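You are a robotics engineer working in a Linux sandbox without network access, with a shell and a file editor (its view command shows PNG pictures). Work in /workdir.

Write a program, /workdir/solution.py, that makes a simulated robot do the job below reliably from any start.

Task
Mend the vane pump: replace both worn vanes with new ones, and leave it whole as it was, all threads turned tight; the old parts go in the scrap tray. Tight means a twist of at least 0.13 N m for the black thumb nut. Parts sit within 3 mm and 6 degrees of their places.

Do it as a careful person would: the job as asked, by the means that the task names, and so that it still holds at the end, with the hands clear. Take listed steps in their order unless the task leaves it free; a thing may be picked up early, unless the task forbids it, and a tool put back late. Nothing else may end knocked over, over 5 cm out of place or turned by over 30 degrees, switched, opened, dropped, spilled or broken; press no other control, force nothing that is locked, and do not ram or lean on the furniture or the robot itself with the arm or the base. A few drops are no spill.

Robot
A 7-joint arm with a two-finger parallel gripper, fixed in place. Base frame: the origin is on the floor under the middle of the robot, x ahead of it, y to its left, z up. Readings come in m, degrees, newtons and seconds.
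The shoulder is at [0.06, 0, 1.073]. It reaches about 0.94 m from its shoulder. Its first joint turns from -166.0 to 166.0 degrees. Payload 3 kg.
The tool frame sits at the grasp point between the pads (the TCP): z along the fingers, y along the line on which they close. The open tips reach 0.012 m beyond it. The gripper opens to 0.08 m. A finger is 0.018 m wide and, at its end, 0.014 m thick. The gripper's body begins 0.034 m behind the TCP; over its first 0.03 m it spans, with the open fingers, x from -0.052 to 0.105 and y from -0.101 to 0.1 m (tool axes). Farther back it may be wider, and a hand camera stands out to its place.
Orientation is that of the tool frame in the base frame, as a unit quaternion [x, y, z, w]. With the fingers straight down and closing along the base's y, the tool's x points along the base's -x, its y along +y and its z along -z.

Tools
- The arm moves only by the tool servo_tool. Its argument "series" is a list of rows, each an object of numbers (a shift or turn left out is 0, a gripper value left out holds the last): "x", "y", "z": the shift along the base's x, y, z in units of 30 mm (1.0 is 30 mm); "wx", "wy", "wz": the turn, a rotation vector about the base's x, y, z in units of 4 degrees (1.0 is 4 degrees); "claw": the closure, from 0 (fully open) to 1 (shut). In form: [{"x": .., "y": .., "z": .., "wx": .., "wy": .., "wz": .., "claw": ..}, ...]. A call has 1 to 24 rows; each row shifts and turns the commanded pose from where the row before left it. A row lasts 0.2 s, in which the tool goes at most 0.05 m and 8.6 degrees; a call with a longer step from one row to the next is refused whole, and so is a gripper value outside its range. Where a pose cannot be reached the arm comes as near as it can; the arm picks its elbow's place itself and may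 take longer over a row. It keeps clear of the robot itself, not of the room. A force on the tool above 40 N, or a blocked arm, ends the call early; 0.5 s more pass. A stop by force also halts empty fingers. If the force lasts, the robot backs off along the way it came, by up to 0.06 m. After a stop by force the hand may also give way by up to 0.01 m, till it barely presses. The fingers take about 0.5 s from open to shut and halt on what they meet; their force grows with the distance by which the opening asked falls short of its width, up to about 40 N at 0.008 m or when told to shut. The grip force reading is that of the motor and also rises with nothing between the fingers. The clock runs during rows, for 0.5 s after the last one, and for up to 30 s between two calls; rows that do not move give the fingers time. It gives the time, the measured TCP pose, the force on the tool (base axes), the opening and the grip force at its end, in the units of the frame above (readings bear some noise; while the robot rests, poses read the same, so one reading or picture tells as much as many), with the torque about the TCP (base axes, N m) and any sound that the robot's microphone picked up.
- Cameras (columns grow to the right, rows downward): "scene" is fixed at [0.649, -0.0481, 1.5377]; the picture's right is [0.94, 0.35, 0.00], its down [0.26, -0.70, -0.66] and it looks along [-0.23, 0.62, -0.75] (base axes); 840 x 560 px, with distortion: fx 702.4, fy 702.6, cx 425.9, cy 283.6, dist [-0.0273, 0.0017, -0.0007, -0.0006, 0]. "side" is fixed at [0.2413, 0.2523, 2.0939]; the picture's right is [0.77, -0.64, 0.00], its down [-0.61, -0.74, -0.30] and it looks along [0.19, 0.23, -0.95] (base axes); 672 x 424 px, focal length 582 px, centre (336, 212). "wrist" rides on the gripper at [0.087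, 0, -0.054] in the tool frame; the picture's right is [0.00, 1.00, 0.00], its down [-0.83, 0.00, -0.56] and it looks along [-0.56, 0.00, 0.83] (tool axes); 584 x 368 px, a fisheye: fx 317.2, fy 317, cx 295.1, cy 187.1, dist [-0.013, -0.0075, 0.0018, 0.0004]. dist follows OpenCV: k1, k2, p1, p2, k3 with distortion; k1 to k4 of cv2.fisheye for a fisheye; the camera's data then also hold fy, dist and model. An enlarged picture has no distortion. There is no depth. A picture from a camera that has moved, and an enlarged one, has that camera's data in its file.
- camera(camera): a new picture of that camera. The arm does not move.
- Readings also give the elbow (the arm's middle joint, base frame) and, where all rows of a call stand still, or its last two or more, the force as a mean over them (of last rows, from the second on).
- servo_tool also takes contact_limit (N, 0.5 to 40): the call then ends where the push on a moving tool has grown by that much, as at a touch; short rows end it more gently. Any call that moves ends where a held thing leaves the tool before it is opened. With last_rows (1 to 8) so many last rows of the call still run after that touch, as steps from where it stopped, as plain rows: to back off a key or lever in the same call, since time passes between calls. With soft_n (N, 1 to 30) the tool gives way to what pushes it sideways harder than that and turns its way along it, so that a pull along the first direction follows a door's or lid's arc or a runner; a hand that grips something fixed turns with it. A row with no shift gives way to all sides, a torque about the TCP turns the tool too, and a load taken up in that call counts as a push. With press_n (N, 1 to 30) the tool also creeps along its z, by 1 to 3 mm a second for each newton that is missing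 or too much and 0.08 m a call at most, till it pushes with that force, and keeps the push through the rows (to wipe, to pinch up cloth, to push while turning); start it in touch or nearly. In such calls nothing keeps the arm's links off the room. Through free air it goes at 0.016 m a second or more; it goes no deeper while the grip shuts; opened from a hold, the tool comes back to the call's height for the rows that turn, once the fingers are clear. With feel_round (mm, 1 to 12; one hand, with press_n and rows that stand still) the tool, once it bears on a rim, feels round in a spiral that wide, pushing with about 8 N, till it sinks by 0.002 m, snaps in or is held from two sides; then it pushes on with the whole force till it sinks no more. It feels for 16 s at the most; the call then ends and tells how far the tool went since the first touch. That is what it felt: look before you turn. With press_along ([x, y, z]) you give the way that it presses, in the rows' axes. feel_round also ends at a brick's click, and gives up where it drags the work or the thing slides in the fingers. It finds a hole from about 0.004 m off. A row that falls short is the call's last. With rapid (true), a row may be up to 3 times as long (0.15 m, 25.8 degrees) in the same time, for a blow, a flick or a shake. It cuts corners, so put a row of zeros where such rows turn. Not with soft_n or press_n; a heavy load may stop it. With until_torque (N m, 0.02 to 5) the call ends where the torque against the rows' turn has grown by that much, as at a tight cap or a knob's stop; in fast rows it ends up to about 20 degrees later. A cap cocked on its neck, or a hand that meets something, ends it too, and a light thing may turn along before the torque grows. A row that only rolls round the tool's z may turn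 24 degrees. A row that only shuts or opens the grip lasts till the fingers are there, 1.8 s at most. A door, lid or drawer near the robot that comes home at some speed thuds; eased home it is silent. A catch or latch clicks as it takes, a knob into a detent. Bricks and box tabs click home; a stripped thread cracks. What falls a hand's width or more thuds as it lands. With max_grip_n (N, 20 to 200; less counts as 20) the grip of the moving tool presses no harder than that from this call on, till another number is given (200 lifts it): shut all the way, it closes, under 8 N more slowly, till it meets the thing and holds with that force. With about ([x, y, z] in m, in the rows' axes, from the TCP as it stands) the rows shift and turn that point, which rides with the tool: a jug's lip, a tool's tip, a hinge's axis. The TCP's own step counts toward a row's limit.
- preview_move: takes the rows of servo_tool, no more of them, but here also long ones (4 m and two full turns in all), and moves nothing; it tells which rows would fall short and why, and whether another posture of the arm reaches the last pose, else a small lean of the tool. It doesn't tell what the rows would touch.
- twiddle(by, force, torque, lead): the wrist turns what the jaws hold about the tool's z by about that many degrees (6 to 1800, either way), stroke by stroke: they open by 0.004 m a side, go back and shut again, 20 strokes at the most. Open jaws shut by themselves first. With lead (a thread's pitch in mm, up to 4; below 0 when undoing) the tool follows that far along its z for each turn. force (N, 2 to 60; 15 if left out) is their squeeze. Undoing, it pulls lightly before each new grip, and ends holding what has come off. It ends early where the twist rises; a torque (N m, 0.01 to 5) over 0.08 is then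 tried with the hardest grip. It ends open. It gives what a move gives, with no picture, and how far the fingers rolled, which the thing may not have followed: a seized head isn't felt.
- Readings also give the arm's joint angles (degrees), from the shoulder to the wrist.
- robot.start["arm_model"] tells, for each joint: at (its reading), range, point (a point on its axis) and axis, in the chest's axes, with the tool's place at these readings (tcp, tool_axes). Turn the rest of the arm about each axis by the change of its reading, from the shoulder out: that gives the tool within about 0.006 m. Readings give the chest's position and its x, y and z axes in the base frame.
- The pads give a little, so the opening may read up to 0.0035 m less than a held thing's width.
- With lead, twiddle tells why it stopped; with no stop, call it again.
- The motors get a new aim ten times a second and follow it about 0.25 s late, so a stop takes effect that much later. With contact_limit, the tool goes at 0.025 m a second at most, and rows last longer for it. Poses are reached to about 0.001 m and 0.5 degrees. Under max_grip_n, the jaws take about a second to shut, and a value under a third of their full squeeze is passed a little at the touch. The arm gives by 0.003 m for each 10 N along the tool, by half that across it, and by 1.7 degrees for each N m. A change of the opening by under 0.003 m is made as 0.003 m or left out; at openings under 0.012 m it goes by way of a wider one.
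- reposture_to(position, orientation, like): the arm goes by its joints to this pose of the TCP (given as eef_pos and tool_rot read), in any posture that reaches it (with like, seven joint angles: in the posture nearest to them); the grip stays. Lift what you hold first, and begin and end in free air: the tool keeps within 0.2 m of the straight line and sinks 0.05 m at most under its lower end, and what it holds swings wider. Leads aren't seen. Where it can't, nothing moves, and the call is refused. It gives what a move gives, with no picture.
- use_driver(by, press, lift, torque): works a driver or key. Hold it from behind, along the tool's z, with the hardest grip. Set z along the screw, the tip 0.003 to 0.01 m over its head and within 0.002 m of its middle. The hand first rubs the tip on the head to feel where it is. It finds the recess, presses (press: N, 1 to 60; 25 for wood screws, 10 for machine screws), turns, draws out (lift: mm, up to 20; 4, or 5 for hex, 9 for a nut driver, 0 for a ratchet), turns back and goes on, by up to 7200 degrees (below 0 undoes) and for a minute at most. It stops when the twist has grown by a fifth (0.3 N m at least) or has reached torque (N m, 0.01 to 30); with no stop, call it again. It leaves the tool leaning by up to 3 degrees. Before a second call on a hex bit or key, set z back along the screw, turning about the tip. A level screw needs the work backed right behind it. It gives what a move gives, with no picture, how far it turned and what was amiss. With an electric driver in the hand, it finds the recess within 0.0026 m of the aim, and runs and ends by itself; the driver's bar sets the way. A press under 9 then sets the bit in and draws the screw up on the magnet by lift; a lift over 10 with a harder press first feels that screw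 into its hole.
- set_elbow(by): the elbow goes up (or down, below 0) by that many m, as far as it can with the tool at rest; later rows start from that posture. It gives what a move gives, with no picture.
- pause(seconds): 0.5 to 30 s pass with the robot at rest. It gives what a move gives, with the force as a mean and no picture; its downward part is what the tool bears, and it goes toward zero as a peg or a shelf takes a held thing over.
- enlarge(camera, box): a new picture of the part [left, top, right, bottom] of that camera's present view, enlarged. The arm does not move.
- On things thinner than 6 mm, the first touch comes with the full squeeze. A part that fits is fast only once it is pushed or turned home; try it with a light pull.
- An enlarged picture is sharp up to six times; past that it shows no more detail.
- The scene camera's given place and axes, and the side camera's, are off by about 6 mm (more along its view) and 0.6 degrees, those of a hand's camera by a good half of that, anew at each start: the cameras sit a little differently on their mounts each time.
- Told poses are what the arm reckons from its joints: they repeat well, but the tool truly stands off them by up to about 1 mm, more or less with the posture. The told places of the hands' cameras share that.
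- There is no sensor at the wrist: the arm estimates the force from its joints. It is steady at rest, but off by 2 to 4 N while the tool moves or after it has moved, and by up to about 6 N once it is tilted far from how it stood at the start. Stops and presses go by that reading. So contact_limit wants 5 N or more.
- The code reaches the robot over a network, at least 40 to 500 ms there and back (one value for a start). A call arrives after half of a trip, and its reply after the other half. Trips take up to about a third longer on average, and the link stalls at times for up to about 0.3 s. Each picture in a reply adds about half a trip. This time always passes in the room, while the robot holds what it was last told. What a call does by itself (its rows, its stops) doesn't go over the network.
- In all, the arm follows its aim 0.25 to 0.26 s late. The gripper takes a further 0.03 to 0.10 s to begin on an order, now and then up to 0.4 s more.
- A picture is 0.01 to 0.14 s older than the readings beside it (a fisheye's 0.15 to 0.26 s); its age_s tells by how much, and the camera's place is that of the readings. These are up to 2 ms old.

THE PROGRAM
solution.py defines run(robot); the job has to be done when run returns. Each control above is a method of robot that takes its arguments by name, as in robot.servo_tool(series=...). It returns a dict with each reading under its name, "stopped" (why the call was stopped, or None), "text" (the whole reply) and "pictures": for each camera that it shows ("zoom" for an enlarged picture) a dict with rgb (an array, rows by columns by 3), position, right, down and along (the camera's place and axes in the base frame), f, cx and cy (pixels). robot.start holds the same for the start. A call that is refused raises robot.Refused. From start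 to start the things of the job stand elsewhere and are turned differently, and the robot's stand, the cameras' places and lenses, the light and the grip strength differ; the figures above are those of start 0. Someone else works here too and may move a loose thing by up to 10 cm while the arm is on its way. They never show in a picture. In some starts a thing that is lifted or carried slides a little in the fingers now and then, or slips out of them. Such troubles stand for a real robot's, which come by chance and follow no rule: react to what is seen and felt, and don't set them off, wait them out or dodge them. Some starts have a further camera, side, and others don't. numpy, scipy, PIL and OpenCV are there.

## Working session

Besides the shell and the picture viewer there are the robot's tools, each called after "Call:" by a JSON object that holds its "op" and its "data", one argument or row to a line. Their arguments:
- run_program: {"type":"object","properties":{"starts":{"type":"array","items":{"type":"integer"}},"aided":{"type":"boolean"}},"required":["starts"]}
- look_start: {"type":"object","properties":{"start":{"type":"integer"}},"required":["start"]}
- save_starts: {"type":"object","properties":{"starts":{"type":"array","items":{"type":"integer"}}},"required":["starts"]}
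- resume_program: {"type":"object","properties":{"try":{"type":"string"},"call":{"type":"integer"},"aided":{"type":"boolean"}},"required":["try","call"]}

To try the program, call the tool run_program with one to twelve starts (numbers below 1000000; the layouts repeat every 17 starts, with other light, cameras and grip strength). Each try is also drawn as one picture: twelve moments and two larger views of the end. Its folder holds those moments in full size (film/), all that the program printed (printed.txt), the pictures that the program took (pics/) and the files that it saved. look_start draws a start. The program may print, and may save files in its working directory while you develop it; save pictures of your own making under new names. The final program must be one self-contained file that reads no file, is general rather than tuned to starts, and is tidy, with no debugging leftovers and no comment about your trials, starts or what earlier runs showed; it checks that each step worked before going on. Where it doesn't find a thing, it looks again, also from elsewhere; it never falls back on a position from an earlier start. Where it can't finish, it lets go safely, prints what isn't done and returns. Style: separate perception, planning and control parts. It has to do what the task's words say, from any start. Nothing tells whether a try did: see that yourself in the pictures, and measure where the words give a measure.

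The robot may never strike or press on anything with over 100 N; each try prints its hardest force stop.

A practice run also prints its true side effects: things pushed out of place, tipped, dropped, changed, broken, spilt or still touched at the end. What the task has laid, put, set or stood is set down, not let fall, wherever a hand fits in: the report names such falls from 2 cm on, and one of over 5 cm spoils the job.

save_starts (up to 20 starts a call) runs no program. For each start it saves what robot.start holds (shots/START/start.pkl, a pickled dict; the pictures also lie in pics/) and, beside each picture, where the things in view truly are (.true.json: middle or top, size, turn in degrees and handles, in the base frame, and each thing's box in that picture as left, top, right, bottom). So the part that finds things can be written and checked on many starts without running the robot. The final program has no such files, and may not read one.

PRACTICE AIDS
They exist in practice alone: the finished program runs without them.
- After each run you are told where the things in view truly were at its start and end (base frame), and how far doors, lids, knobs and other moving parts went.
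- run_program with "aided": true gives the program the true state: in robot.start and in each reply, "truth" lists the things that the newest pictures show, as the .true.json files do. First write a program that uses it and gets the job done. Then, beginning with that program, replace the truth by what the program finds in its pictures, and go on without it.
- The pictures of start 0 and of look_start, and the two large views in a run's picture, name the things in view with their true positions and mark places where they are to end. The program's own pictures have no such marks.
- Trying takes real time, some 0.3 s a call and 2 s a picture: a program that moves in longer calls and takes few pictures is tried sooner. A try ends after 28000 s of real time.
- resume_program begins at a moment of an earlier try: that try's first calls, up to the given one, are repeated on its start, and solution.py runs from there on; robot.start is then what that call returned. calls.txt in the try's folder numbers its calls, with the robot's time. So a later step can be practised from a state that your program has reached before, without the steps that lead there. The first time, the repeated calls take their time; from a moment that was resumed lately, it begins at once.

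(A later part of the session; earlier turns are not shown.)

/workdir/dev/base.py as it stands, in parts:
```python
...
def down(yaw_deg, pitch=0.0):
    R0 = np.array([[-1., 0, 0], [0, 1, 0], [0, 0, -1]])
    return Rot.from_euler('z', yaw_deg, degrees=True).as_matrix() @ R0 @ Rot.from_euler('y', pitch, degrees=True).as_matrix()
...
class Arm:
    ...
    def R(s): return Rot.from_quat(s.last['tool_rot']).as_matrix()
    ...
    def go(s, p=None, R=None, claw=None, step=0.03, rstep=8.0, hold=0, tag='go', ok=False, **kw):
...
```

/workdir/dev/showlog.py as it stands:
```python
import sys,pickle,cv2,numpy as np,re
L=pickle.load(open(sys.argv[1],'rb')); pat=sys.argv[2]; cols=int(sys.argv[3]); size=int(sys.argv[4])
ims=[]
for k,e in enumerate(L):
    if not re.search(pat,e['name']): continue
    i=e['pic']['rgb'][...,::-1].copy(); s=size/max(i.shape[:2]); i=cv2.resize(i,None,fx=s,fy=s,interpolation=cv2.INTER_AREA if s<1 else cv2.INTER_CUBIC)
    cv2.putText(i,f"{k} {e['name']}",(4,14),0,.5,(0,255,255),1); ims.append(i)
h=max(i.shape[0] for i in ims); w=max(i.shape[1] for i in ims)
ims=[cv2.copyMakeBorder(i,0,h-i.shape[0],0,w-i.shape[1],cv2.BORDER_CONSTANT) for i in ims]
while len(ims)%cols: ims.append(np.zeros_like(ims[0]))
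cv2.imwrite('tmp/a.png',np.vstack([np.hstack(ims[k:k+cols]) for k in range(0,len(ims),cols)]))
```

View /workdir/start0/pics/000_scene.png

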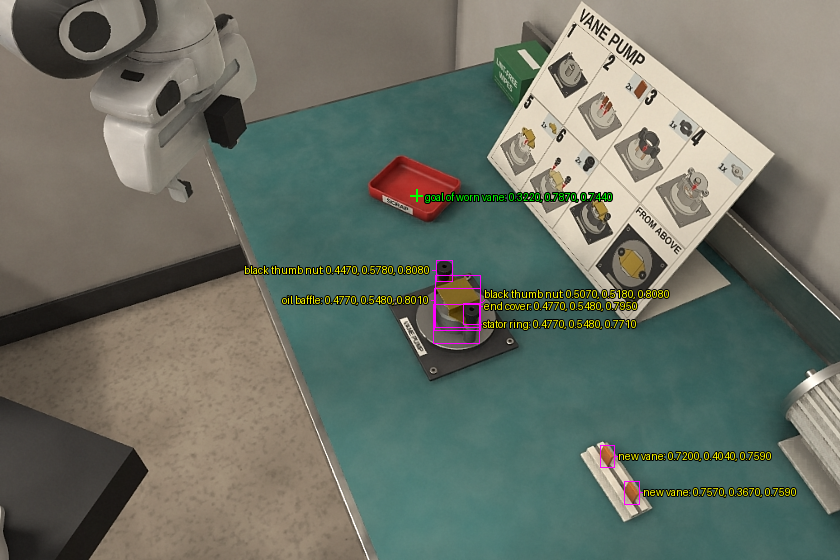

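```bash
cd /workdir; python dev/showlog.py runs/006_start0/shots.pkl '.' 7 290; cat shots/0/pics/*scene.true.json | head -120; ls shots/0 shots/0/pics
```

```text
{"time_s": 0.0, "things": [{"name": "stator ring", "centre": [0.477, 0.548, 0.771], "size": [0.102, 0.059, 0.03], "yaw": -45.0, "tilt": 0, "foot_top_z": [0.756, 0.786], "box": [433, 304, 479, 343]}, {"name": "end cover", "centre": [0.477, 0.548, 0.795], "size": [0.102, 0.059, 0.018], "yaw": -45.0, "tilt": 0, "foot_top_z": [0.786, 0.804], "box": [434, 288, 480, 330]}, {"name": "oil baffle", "centre": [0.477, 0.548, 0.801], "size": [0.102, 0.046, 0.014], "yaw": -45.0, "tilt": 0, "foot_top_z": [0.794, 0.808], "box": [435, 275, 480, 327]}, {"name": "new vane", "centre": [0.72, 0.404, 0.759], "size": [0.017, 0.004, 0.029], "yaw": -45.0, "tilt": 0, "foot_top_z": [0.744, 0.773], "box": [600, 445, 614, 467]}, {"name": "new vane", "centre": [0.757, 0.367, 0.759], "size": [0.017, 0.004, 0.029], "yaw": -45.0, "tilt": 0, "foot_top_z": [0.744, 0.773], "box": [624, 481, 639, 504]}, {"name": "black thumb nut", "centre": [0.447, 0.578, 0.808], "size": [0.022, 0.022, 0.024], "yaw": -45.0, "tilt": 0, "foot_top_z": [0.796, 0.82], "box": [436, 260, 452, 281]}, {"name": "black thumb nut", "centre": [0.507, 0.518, 0.808], "size": [0.022, 0.022, 0.024], "yaw": -45.0, "tilt": 0, "foot_top_z": [0.796, 0.82], "box": [463, 303, 480, 324]}, {"name": "scrap tray", "top": [0.322, 0.787, 0.744], "size": [0.124, 0.094], "yaw": -13.0}]}shots/0:
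pics
start.pkl

shots/0/pics:
000_scene.json
000_scene.png
000_scene.true.json
000_side.json
000_side.png
000_side.true.json
000_wrist.json
000_wrist.png
000_wrist.true.json
```

View /workdir/tmp/a.png

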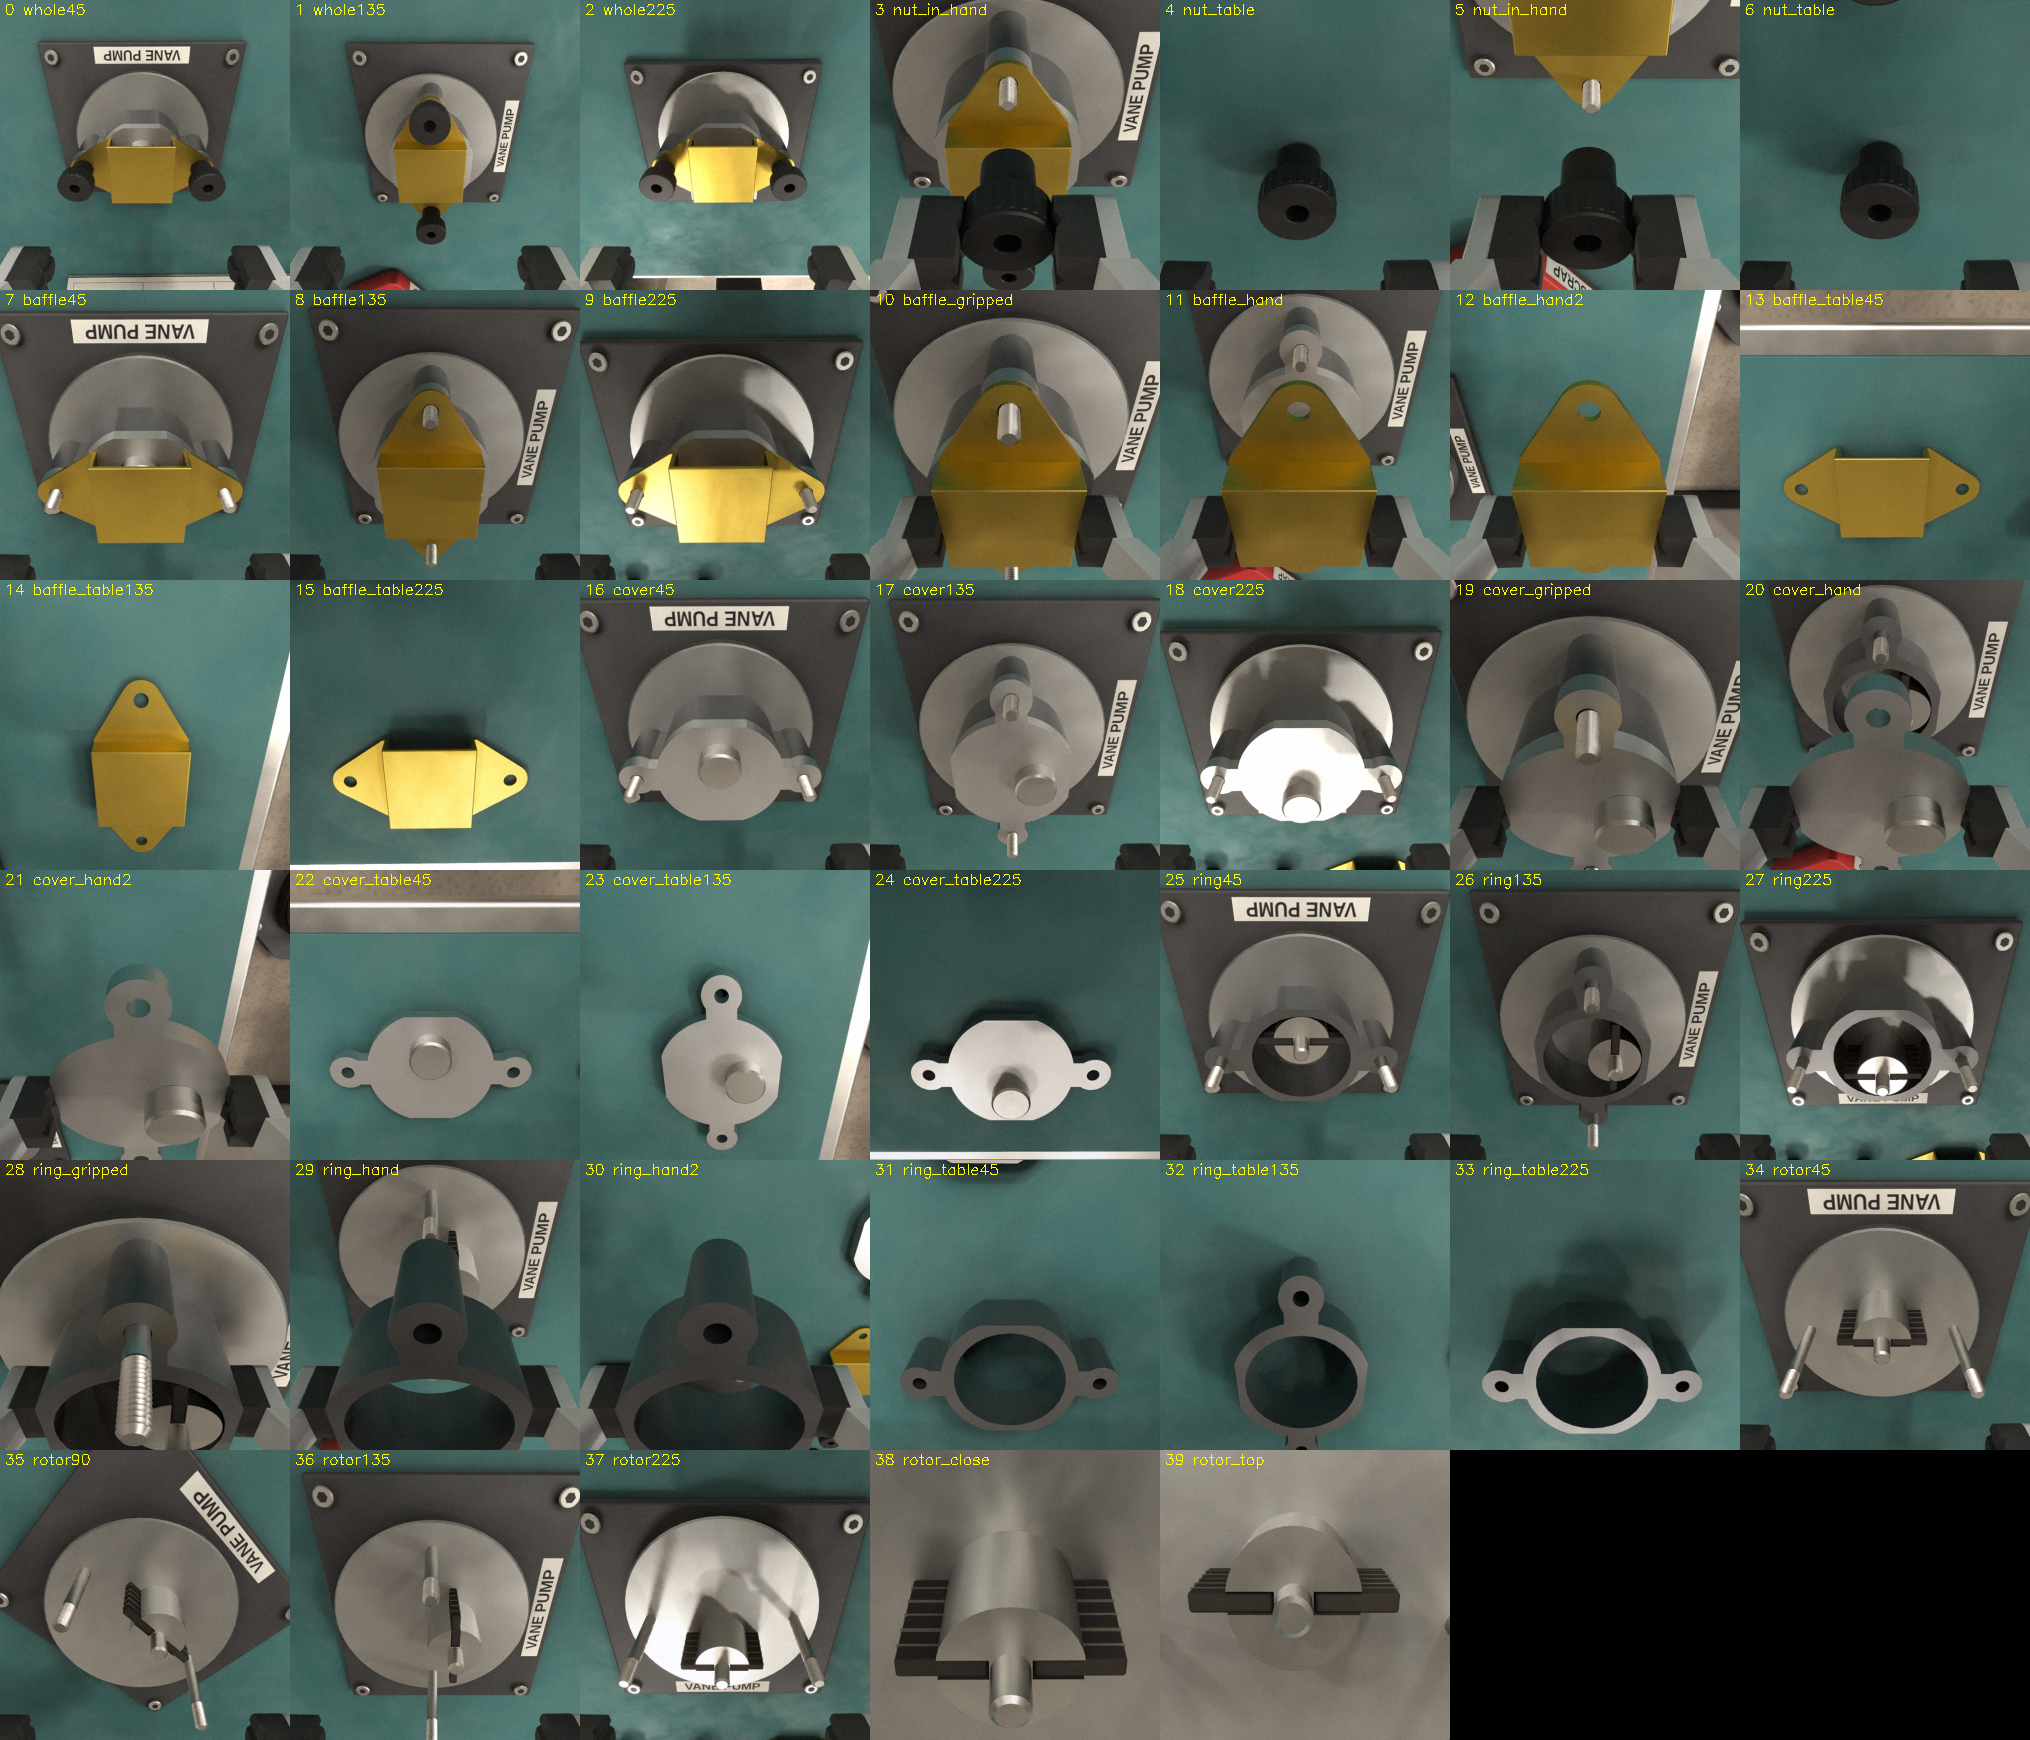

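```bash
cd /workdir; tail -5 runs/006_start0/calls.txt | cut -c1-300; tail -30 runs/006_start0/printed.txt | cut -c1-400; tail -3 runs/006_start9/calls.txt | cut -c1-200; grep -n "0.8225\|0.8085\|0.7995\|0.778" runs/006_start0/printed.txt | cut -c1-220 | head -40
```

```text
159 376.0 s servo_tool
160 376.4 s enlarge
161 377.8 s servo_tool
162 378.2 s enlarge
163 381.6 s servo_tool
settle   t=319.8 p=[0.4771, 0.5474, 0.7787] F=[-0.3, 0.0, 0.5] T=[0.07, 0.07, 0.19] gap=0.0797 g=0.1 q=[31, 51, 24, 91, -28, 43, -66]  
      err mm [-0.2 -0.6  0.7] deg [ 0.12 -0.3  -0.03]
settle   t=320.9 p=[0.4766, 0.5486, 0.7774] F=[-1.2, 0.0, 0.7] T=[0.01, 0.11, 0.16] gap=0.0797 g=0.1 q=[31, 51, 24, 90, -27, 44, -66]  
      err mm [-0.7  0.6 -0.6] deg [-0.12  0.3  -0.03]
settle   t=321.9 p=[0.4777, 0.5478, 0.7786] F=[-1.1, 1.5, -0.5] T=[-0.19, 0.07, 0.07] gap=0.0797 g=0.1 q=[31, 51, 24, 90, -28, 43, -66]  
      err mm [ 0.4 -0.2  0.6] deg [ 0.06 -0.15 -0.03]
settle   t=323.0 p=[0.4769, 0.5474, 0.7774] F=[-1.0, 1.7, -0.1] T=[-0.12, 0.07, 0.21] gap=0.0797 g=0.1 q=[31, 51, 24, 91, -28, 43, -66]  
go       t=324.6 p=[0.4773, 0.5476, 0.7779] F=[-0.85, 1.76, -0.02] T=[-0.02, 0.08, 0.2] gap=0.0592 g=27.4 q=[31, 51, 24, 91, -28, 43, -66]  
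go       t=329.6 p=[0.4774, 0.5477, 0.8496] F=[-0.4, 0.7, -3.2] T=[-0.03, 0.15, 0.06] gap=0.0592 g=27.5 q=[29, 43, 27, 93, -25, 49, -67]  
   TRUTH [('stator ring', [0.477, 0.548, 0.843], -45.0, 0, [0.102, 0.059, 0.03])]
go       t=332.4 p=[0.5754, 0.3786, 0.8501] F=[-1.1, 0.6, -3.2] T=[-0.01, -0.06, 0.22] gap=0.0592 g=27.5 q=[10, 36, 27, 106, -23, 42, -84]  
go       t=334.4 p=[0.5767, 0.3784, 0.7717] F=[-0.3, 0.3, -3.1] T=[-0.09, 0.06, 0.27] gap=0.0592 g=27.8 q=[14, 45, 23, 103, -27, 36, -81]  
go       t=336.5 p=[0.5765, 0.378, 0.7618] F=[0.1, 0.4, -2.6] T=[-0.02, 0.06, 0.26] gap=0.0592 g=28.0 q=[14, 46, 22, 103, -28, 35, -81] ["stopped in row 5: the force on the tool changed by as much as was asked; the commanded pose now lies on the row's line, as far along as the tool got"] stopped in row 5: the force on the tool changed by as much as was asked; the commanded pose now lies on the row
go       t=337.9 p=[0.5766, 0.378, 0.7619] F=[-0.08, 0.55, -0.49] T=[-0.02, 0.07, 0.22] gap=0.0801 g=0.1 q=[14, 46, 22, 103, -28, 35, -81]  
go       t=339.4 p=[0.5762, 0.378, 0.8498] F=[-0.9, 0.5, 0.2] T=[-0.01, 0.03, 0.05] gap=0.0801 g=0.1 q=[10, 36, 27, 106, -23, 43, -83]  
go       t=342.8 p=[0.5765, 0.3785, 0.8407] F=[-0.6, 0.2, 0.2] T=[0.09, 0.01, 0.2] gap=0.0801 g=0.2 q=[26, 34, 10, 106, -9, 39, -3]  
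go       t=346.8 p=[0.5763, 0.3785, 0.8395] F=[-0.3, 1.1, 0.4] T=[-0.12, 0.14, 0.16] gap=0.0801 g=0.2 q=[10, 37, 27, 105, -24, 42, -83]  
go       t=350.8 p=[0.5761, 0.3784, 0.8397] F=[-0.8, 0.7, -0.8] T=[0.02, 0.01, 0.23] gap=0.0801 g=0.1 q=[-2, 43, 42, 104, -39, 47, -164]  
go       t=354.6 p=[0.5764, 0.3783, 0.8394] F=[-0.9, 0.1, 0.7] T=[0.1, 0.08, 0.2] gap=0.0801 g=0.0 q=[10, 37, 27, 105, -24, 42, -83]  
   TRUTH [('stator ring', [0.577, 0.378, 0.755], -45.0, 0, [0.102, 0.059, 0.03])]
go       t=355.8 p=[0.576, 0.3786, 0.8699] F=[-0.8, 1.1, -0.8] T=[-0.06, 0.03, 0.2] gap=0.0801 g=0.1 q=[9, 34, 29, 106, -22, 45, -84]  
go       t=359.3 p=[0.4772, 0.5472, 0.8401] F=[-0.7, 0.2, -0.7] T=[0.1, 0.05, 0.18] gap=0.0801 g=0.1 q=[41, 41, 12, 93, -11, 45, 14]  
go       t=362.1 p=[0.4775, 0.5484, 0.8399] F=[-1.1, 0.5, 0.2] T=[-0.01, 0.15, 0.26] gap=0.0801 g=0.1 q=[35, 43, 20, 92, -19, 47, -26]  
go       t=364.9 p=[0.4781, 0.5477, 0.8399] F=[-0.8, 0.4, -1.1] T=[0.0, 0.01, 0.16] gap=0.0801 g=0.1 q=[28, 45, 28, 92, -27, 49, -67]  
go       t=368.9 p=[0.4764, 0.5478, 0.8401] F=[0.0, 0.1, -0.8] T=[0.01, 0.05, 0.12] gap=0.0801 g=0.0 q=[17, 51, 43, 91, -41, 54, -149]  
go       t=372.8 p=[0.4766, 0.5482, 0.8397] F=[-1.4, 0.5, 0.7] T=[0.06, -0.1, 0.23] gap=0.0801 g=0.1 q=[29, 45, 28, 92, -26, 48, -66]  
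go       t=376.0 p=[0.4777, 0.5474, 0.8253] F=[-0.8, 0.8, 0.6] T=[0.0, 0.11, 0.13] gap=0.0801 g=0.0 q=[42, 43, 11, 93, -11, 45, 14]  
   TRUTH [('new vane', [0.72, 0.404, 0.759], -45.0, 0, [0.017, 0.004, 0.029]), ('new vane', [0.757, 0.367, 0.759], -45.0, 0, [0.017, 0.004, 0.029]), ('worn vane', [0.46, 0.549, 0.771], -45.0, 0, [0.017, 0.004, 0.029]), ('worn vane', [0.478, 0.531, 0.771], -45.0, 0, [0.017, 0.004, 0.029]), ('vane pump leaflet', [0.627, 0.842, 0.873], -44.0, 0, [0.42, 0.193, 0.265])]
go       t=377.8 p=[0.512, 0.5838, 0.8499] F=[-0.5, 0.9, -0.2] T=[-0.04, 0.04, 0.22] gap=0.0801 g=0.0 q=[43, 49, 11, 77, -11, 54, 12]  
go       t=381.6 p=[0.4776, 0.5479, 0.8499] F=[0.5, 0.8, 0.0] T=[0.16, 0.16, 0.11] gap=0.0801 g=0.0 q=[28, 44, 28, 93, -25, 49, -67]  
164 353.1 s servo_tool
165 353.3 s enlarge
166 356.6 s servo_tool
8:go       t=20.6 p=[0.507, 0.5183, 0.8225] F=[0.2, -0.5, 0.1] T=[0.11, 0.11, 0.3] gap=0.032 g=0.1 q=[43, 42, 6, 94, -5, 44, -81]  
33:go       t=104.8 p=[0.4471, 0.5774, 0.8225] F=[-0.5, 0.9, 0.3] T=[-0.07, -0.11, 0.21] gap=0.0311 g=0.1 q=[48, 44, 8, 91, -8, 44, -74]  
39:settle   t=108.0 p=[0.4476, 0.5775, 0.8225] F=[0.0, 0.4, -0.2] T=[-0.06, 0.02, 0.14] gap=0.0311 g=0.1 q=[48, 44, 8, 91, -8, 45, -74]  
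41:settle   t=109.0 p=[0.4476, 0.5776, 0.8225] F=[-0.7, 0.1, -0.4] T=[-0.01, -0.03, 0.11] gap=0.0311 g=0.1 q=[49, 44, 8, 91, -8, 45, -73]  
43:settle   t=110.1 p=[0.4473, 0.5786, 0.8225] F=[-0.4, 0.0, -0.4] T=[0.01, 0.02, 0.07] gap=0.0311 g=0.0 q=[48, 44, 8, 91, -8, 45, -74]  
100:settle   t=265.6 p=[0.4777, 0.5477, 0.7995] F=[-0.4, 0.4, -0.5] T=[0.04, 0.17, 0.18] gap=0.0801 g=0.0 q=[33, 48, 22, 92, -23, 44, -68]  
101:go       t=267.2 p=[0.4779, 0.5476, 0.7995] F=[-0.39, 0.38, -0.48] T=[0.07, 0.2, 0.19] gap=0.0587 g=26.9 q=[33, 48, 22, 92, -23, 44, -68]  
122:settle   t=318.8 p=[0.4777, 0.5486, 0.778] F=[0.4, -0.1, 0.4] T=[0.09, 0.14, 0.25] gap=0.0797 g=0.0 q=[31, 51, 24, 90, -28, 44, -66]  
124:settle   t=319.8 p=[0.4771, 0.5474, 0.7787] F=[-0.3, 0.0, 0.5] T=[0.07, 0.07, 0.19] gap=0.0797 g=0.1 q=[31, 51, 24, 91, -28, 43, -66]  
128:settle   t=321.9 p=[0.4777, 0.5478, 0.7786] F=[-1.1, 1.5, -0.5] T=[-0.19, 0.07, 0.07] gap=0.0797 g=0.1 q=[31, 51, 24, 90, -28, 43, -66]  
```

```bash
cd /workdir; cat > dev/e5.py <<'EOF'
def job(robot):
    a = Arm(robot); rng=np.random.default_rng(0)
    u=np.array([.70711,-.70711,0]); v=np.array([.70711,.70711,0])
    c=np.array([t for t in robot.start['truth'] if t['name']=='oil baffle'][0]['centre'])
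    c=u*round(c@u/.025)*.025+v*round(c@v/.025)*.025; print(c)
    P = lambda U,V,z: c+u*U+v*V+Z*z
    a.go(P(0,0,.97), down(90)); a.go(P(0,0,.86), down(135))
    log=[]
    def mv(d,n=1,hold=0,w=(0,0,0),tag=''):
        rows=[dict(x=d[0]/n/30,y=d[1]/n/30,z=d[2]/n/30,wx=w[0]/4/n,wy=w[1]/4/n,wz=w[2]/4/n)]*n+[dict(x=0.)]*hold
        p0=a.p;R0=a.R; o=robot.servo_tool(series=[{k:float(x) for k,x in r.items()} for r in rows]); a.last=o
        m=(a.p-p0)*1e3; r=Rot.from_matrix(a.R@R0.T).as_rotvec(degrees=True)
        print(tag,'cmd',np.round(d,2),'moved',np.round(m,1),'rot',np.round(r,2),'q',o['joint angles'],o['contact_force'])
        log.append((tag,d,w,n,hold,p0,a.p,R0,a.R,o['joint angles']))
    for k in range(3): mv([0,0,0],tag='zero')
    for ax in range(3):
        for s in (.2,.2,.2,.2,.2,-.2,-.2,-.2,-.2,-.2,1,1,-1,-1): mv(np.eye(3)[ax]*s,tag=f'ax{ax}')
    for k in range(20): mv(rng.normal(0,.4,3),tag='rand')
    for k in range(12): mv(rng.normal(0,.4,3),hold=3,tag='randhold')
    for k in range(12): mv(rng.normal(0,.4,3),n=4,tag='randslow')
    for k in range(4):
        mv([0,0,10],n=2,tag='up'); mv([0,0,-10],n=2,tag='down')
    for k in range(10): mv([0,0,-2],tag='step')
    pickle.dump(log,open('log.pkl','wb'))
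EOF
cat dev/base.py dev/e5.py > solution.py
```

```text
(no output)
```

Call:
{"op": "run_program", "data": {
  "starts": [0,9],
  "aided": true
}}

```text
start 0: the program crashed; ended at 0 s after 0 calls; force stops 0; side effects: none; picture: runs/007_start0/film.png
truly, at the start (base frame, m): stator ring middle [0.477, 0.548, 0.771], turned -45.0 degrees; end cover middle [0.477, 0.548, 0.795], turned -45.0 degrees; oil baffle middle [0.477, 0.548, 0.801], turned -45.0 degrees; new vane middle [0.72, 0.404, 0.759], turned -45.0 degrees; new vane middle [0.757, 0.367, 0.759], turned -45.0 degrees; black thumb nut middle [0.447, 0.578, 0.808], turned -45.0 degrees; black thumb nut middle [0.507, 0.518, 0.808], turned -45.0 degrees; scrap tray top [0.322, 0.787, 0.744], turned -13.0 degrees
truly, at the end (base frame, m): stator ring middle [0.477, 0.548, 0.771], turned -45.0 degrees; end cover middle [0.477, 0.548, 0.795], turned -45.0 degrees; oil baffle middle [0.477, 0.548, 0.801], turned -45.0 degrees; new vane middle [0.72, 0.404, 0.759], turned -45.0 degrees; new vane middle [0.757, 0.367, 0.759], turned -45.0 degrees; black thumb nut middle [0.447, 0.578, 0.808], turned -45.0 degrees; black thumb nut middle [0.507, 0.518, 0.808], turned -45.0 degrees; scrap tray top [0.322, 0.787, 0.744], turned -13.0 degrees
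Traceback (most recent call last):
KeyError: 'run'

start 9: the program crashed; ended at 0 s after 0 calls; force stops 0; side effects: none; picture: runs/007_start9/film.png
truly, at the start (base frame, m): stator ring middle [0.407, 0.407, 0.771], turned -45.0 degrees; end cover middle [0.407, 0.407, 0.795], turned -45.0 degrees; oil baffle middle [0.407, 0.407, 0.801], turned -45.0 degrees; new vane middle [0.65, 0.262, 0.759], turned -45.0 degrees; new vane middle [0.687, 0.226, 0.759], turned -45.0 degrees; black thumb nut middle [0.377, 0.436, 0.808], turned -45.0 degrees; black thumb nut middle [0.436, 0.377, 0.808], turned -45.0 degrees; scrap tray top [0.243, 0.698, 0.744], turned -62.0 degrees; scrap tray middle [0.243, 0.698, 0.752], turned -62.0 degrees
truly, at the end (base frame, m): stator ring middle [0.407, 0.407, 0.771], turned -45.0 degrees; end cover middle [0.407, 0.407, 0.795], turned -45.0 degrees; oil baffle middle [0.407, 0.407, 0.801], turned -45.0 degrees; new vane middle [0.65, 0.262, 0.759], turned -45.0 degrees; new vane middle [0.687, 0.226, 0.759], turned -45.0 degrees; black thumb nut middle [0.377, 0.436, 0.808], turned -45.0 degrees; black thumb nut middle [0.436, 0.377, 0.808], turned -45.0 degrees; scrap tray top [0.243, 0.698, 0.744], turned -62.0 degrees; scrap tray middle [0.243, 0.698, 0.752], turned -62.0 degrees
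Traceback (most recent call last):
KeyError: 'run'
```

```bash
cd /workdir; cat >> dev/base.py <<'EOF'
def run(robot):
    try: job(robot)
    except Abort as e: print('ABORT',e)
EOF
cat dev/base.py dev/e5.py > solution.py
```

```text
(no output)
```

Call:
{"op": "run_program", "data": {
  "starts": [0,9],
  "aided": true
}}

```text
start 0: the program ran to its end; ended at 134 s after 109 calls; force stops 0; side effects: none; picture: runs/008_start0/film.png
truly, at the start (base frame, m): stator ring middle [0.477, 0.548, 0.771], turned -45.0 degrees; end cover middle [0.477, 0.548, 0.795], turned -45.0 degrees; oil baffle middle [0.477, 0.548, 0.801], turned -45.0 degrees; new vane middle [0.72, 0.404, 0.759], turned -45.0 degrees; new vane middle [0.757, 0.367, 0.759], turned -45.0 degrees; black thumb nut middle [0.447, 0.578, 0.808], turned -45.0 degrees; black thumb nut middle [0.507, 0.518, 0.808], turned -45.0 degrees; scrap tray top [0.322, 0.787, 0.744], turned -13.0 degrees
truly, at the end (base frame, m): stator ring middle [0.477, 0.548, 0.771], turned -45.0 degrees; end cover middle [0.477, 0.548, 0.795], turned -45.0 degrees; oil baffle middle [0.477, 0.548, 0.801], turned -45.0 degrees; new vane middle [0.72, 0.404, 0.759], turned -45.0 degrees; new vane middle [0.757, 0.367, 0.759], turned -45.0 degrees; black thumb nut middle [0.447, 0.578, 0.808], turned -45.0 degrees; black thumb nut middle [0.507, 0.518, 0.808], turned -45.0 degrees; scrap tray top [0.322, 0.787, 0.744], turned -13.0 degrees; scrap tray middle [0.322, 0.787, 0.752], turned -13.0 degrees; vane pump leaflet middle [0.627, 0.842, 0.873], turned -44.0 degrees
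0.    0.    0.15] q [49.3, 38.2, 4.3, 94.4, -4.0, 47.3, -79.5] [0.7, 1.4, 0.0]
randslow cmd [-0.41 -0.42  0.11] moved [-1.1 -0.2  0. ] rot [ 0.   -0.   -0.15] q [49.3, 38.1, 4.3, 94.7, -4.0, 47.2, -79.5] [1.1, 0.9, -0.5]
up cmd [ 0  0 10] moved [ 0.2  0.  10.3] rot [ 0.06 -0.15  0.  ] q [49.2, 37.1, 4.5, 94.6, -4.0, 48.2, -79.5] [0.1, 0.4, -0.6]
down cmd [  0   0 -10] moved [ -0.5  -0.2 -10.6] rot [-0.06  0.15 -0.  ] q [49.2, 38.1, 4.5, 94.7, -4.1, 47.2, -79.4] [-0.9, 0.6, 0.7]
up cmd [ 0  0 10] moved [ 0.1 -0.1 10.2] rot [ 0.06 -0.15  0.  ] q [49.1, 37.1, 4.6, 94.7, -4.1, 48.1, -79.4] [-0.6, 0.9, -0.7]
down cmd [  0   0 -10] moved [  0.9   0.3 -10.3] rot [-0.06  0.15 -0.  ] q [49.0, 38.2, 4.6, 94.5, -4.2, 47.3, -79.3] [-0.7, -0.2, 0.2]
up cmd [ 0  0 10] moved [-0.3  0.1 10.3] rot [ 0.06 -0.15  0.  ] q [48.9, 37.2, 4.8, 94.5, -4.2, 48.2, -79.3] [-0.2, 0.1, -0.6]
down cmd [  0   0 -10] moved [ -0.1  -0.2 -10.1] rot [-0.06  0.15 -0.  ] q [48.9, 38.1, 4.8, 94.6, -4.4, 47.3, -79.2] [-1.3, 0.5, 0.0]
up cmd [ 0  0 10] moved [-0.4 -0.1  9.8] rot [ 0.06 -0.15  0.  ] q [48.8, 37.2, 4.9, 94.6, -4.3, 48.2, -79.2] [-0.8, 0.2, -0.9]
down cmd [  0   0 -10] moved [-0.1  0.1 -9.7] rot [-0.06  0.15 -0.  ] q [48.8, 38.1, 4.9, 94.6, -4.5, 47.3, -79.1] [0.4, 0.4, 0.3]
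step cmd [ 0  0 -2] moved [ 0.   0.2 -1.3] rot [0. 0. 0.] q [48.8, 38.2, 4.9, 94.6, -4.5, 47.1, -79.1] [0.1, 0.6, 0.0]
step cmd [ 0  0 -2] moved [ 0.1 -0.4 -2.7] rot [ 0.06 -0.15  0.15] q [48.8, 38.4, 4.9, 94.7, -4.6, 46.8, -79.1] [0.2, 1.2, 0.6]
step cmd [ 0  0 -2] moved [-0.1  0.1 -1.9] rot [-0.06  0.15 -0.15] q [48.8, 38.6, 4.9, 94.7, -4.6, 46.7, -79.1] [-0.2, 1.1, -0.2]
step cmd [ 0  0 -2] moved [ 0.1  0.1 -2.3] rot [0. 0. 0.] q [48.8, 38.8, 4.9, 94.7, -4.6, 46.5, -79.1] [0.1, 1.1, 0.5]
step cmd [ 0  0 -2] moved [ 0.  -0.2 -1.8] rot [0. 0. 0.] q [48.8, 39.0, 4.9, 94.7, -4.7, 46.3, -79.1] [-0.1, 0.9, 0.9]
step cmd [ 0  0 -2] moved [-0.1  0.1 -1.9] rot [0. 0. 0.] q [48.8, 39.2, 4.9, 94.6, -4.7, 46.1, -79.0] [0.0, 0.4, 0.5]
step cmd [ 0  0 -2] moved [-0.1 -0.1 -2. ] rot [0. 0. 0.] q [48.8, 39.4, 4.9, 94.6, -4.7, 45.9, -79.0] [-0.3, 0.1, 0.3]
step cmd [ 0  0 -2] moved [-0.1  0.1 -2. ] rot [0. 0. 0.] q [48.8, 39.6, 4.9, 94.6, -4.8, 45.8, -79.0] [0.2, 0.1, 0.5]
step cmd [ 0  0 -2] moved [ 0.1 -0.1 -1.7] rot [-0.    0.    0.15] q [48.8, 39.8, 4.9, 94.6, -4.8, 45.6, -79.0] [0.4, 0.5, 0.4]
step cmd [ 0  0 -2] moved [-0.1  0.2 -2.1] rot [ 0.   -0.   -0.15] q [48.8, 40.0, 4.9, 94.6, -4.8, 45.4, -78.9] [-0.3, 0.7, 0.1]

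start 9: the program ran to its end; ended at 117 s after 109 calls; force stops 0; side effects: none; picture: runs/008_start9/film.png
truly, at the start (base frame, m): stator ring middle [0.407, 0.407, 0.771], turned -45.0 degrees; end cover middle [0.407, 0.407, 0.795], turned -45.0 degrees; oil baffle middle [0.407, 0.407, 0.801], turned -45.0 degrees; new vane middle [0.65, 0.262, 0.759], turned -45.0 degrees; new vane middle [0.687, 0.226, 0.759], turned -45.0 degrees; black thumb nut middle [0.377, 0.436, 0.808], turned -45.0 degrees; black thumb nut middle [0.436, 0.377, 0.808], turned -45.0 degrees; scrap tray top [0.243, 0.698, 0.744], turned -62.0 degrees; scrap tray middle [0.243, 0.698, 0.752], turned -62.0 degrees
truly, at the end (base frame, m): stator ring middle [0.407, 0.407, 0.771], turned -45.0 degrees; end cover middle [0.407, 0.407, 0.795], turned -45.0 degrees; oil baffle middle [0.407, 0.407, 0.801], turned -45.0 degrees; new vane middle [0.65, 0.262, 0.759], turned -45.0 degrees; new vane middle [0.687, 0.226, 0.759], turned -45.0 degrees; black thumb nut middle [0.377, 0.436, 0.808], turned -45.0 degrees; black thumb nut middle [0.436, 0.377, 0.808], turned -45.0 degrees; scrap tray top [0.243, 0.698, 0.744], turned -62.0 degrees; vane pump leaflet middle [0.574, 0.674, 0.873], turned -50.0 degrees; scrap tray middle [0.243, 0.698, 0.752], turned -62.0 degrees
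3] moved [0.  0.1 0. ] rot [0. 0. 0.] q [59.0, 16.7, -8.9, 131.2, 5.4, 32.1, -89.0] [1.6, -0.9, -0.6]
randslow cmd [-0.41 -0.42  0.11] moved [-0.9 -0.4  0. ] rot [0. 0. 0.] q [59.0, 16.6, -8.9, 131.4, 5.4, 32.0, -89.0] [1.3, 0.0, -1.3]
up cmd [ 0  0 10] moved [-0.2 -0.2 10.3] rot [ 0.    0.   -0.15] q [59.0, 15.2, -9.0, 131.4, 4.9, 33.3, -88.6] [-0.7, -0.5, -0.9]
down cmd [  0   0 -10] moved [  0.5   0.3 -10.5] rot [-0.   -0.    0.15] q [58.7, 16.6, -8.7, 131.4, 5.3, 32.0, -88.9] [-0.7, -0.5, 0.1]
up cmd [ 0  0 10] moved [-0.4 -0.3 10.5] rot [ 0.    0.   -0.15] q [58.8, 15.3, -8.8, 131.4, 4.8, 33.3, -88.5] [0.2, 0.5, -2.4]
down cmd [  0   0 -10] moved [  0.5   0.1 -10.5] rot [-0.   -0.    0.15] q [58.5, 16.6, -8.4, 131.4, 5.1, 32.0, -88.8] [-0.5, 1.1, 0.8]
up cmd [ 0  0 10] moved [-0.6 -0.1  9.6] rot [ 0.    0.   -0.15] q [58.5, 15.3, -8.5, 131.4, 4.7, 33.2, -88.5] [-0.4, 0.1, -0.6]
down cmd [  0   0 -10] moved [ 0.1  0.3 -9.8] rot [-0.   -0.    0.15] q [58.2, 16.6, -8.2, 131.4, 5.0, 32.0, -88.7] [0.5, 0.7, 1.4]
up cmd [ 0  0 10] moved [ 0.2 -0.4 10.6] rot [ 0.    0.   -0.15] q [58.3, 15.2, -8.3, 131.4, 4.6, 33.3, -88.4] [0.9, -0.2, -1.2]
down cmd [  0   0 -10] moved [-0.2  0.3 -9.9] rot [0. 0. 0.] q [60.8, 16.6, -10.7, 131.4, 6.4, 32.1, -89.7] [0.1, 0.2, 0.8]
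step cmd [ 0  0 -2] moved [ 0.5 -0.2 -2.3] rot [0. 0. 0.] q [60.7, 16.9, -10.6, 131.3, 6.5, 31.8, -89.7] [0.4, -0.3, 1.0]
step cmd [ 0  0 -2] moved [-0.1 -0.2 -2.5] rot [0. 0. 0.] q [60.7, 17.3, -10.5, 131.3, 6.6, 31.5, -89.8] [0.9, -0.4, 0.5]
step cmd [ 0  0 -2] moved [ 0.1  0.1 -1.7] rot [-0.   -0.    0.15] q [60.6, 17.5, -10.4, 131.3, 6.7, 31.3, -89.9] [0.6, 0.2, 1.0]
step cmd [ 0  0 -2] moved [-0.2  0.2 -2.2] rot [0. 0. 0.] q [60.5, 17.8, -10.3, 131.3, 6.7, 31.0, -90.0] [1.0, 0.3, 0.2]
step cmd [ 0  0 -2] moved [ 0.2  0.  -1.8] rot [0. 0. 0.] q [60.5, 18.1, -10.3, 131.3, 6.8, 30.8, -90.0] [1.1, 0.2, -0.6]
step cmd [ 0  0 -2] moved [ 0.  0. -2.] rot [0. 0. 0.] q [60.4, 18.3, -10.2, 131.3, 6.9, 30.5, -90.1] [0.5, -0.1, 0.3]
step cmd [ 0  0 -2] moved [-0.1  0.2 -1.5] rot [0. 0. 0.] q [60.3, 18.5, -10.1, 131.3, 7.0, 30.3, -90.1] [0.2, -0.6, 0.4]
step cmd [ 0  0 -2] moved [ 0.1 -0.2 -2.5] rot [0. 0. 0.] q [60.3, 18.8, -10.0, 131.2, 7.1, 30.1, -90.2] [0.0, -0.5, 1.3]
step cmd [ 0  0 -2] moved [ 0.  -0.1 -2.2] rot [0. 0. 0.] q [60.2, 19.1, -9.9, 131.2, 7.2, 29.8, -90.3] [0.2, -0.8, 1.7]
step cmd [ 0  0 -2] moved [ 0.  0. -2.] rot [0. 0. 0.] q [60.1, 19.4, -9.8, 131.2, 7.3, 29.6, -90.3] [1.0, -0.8, 1.6]
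```

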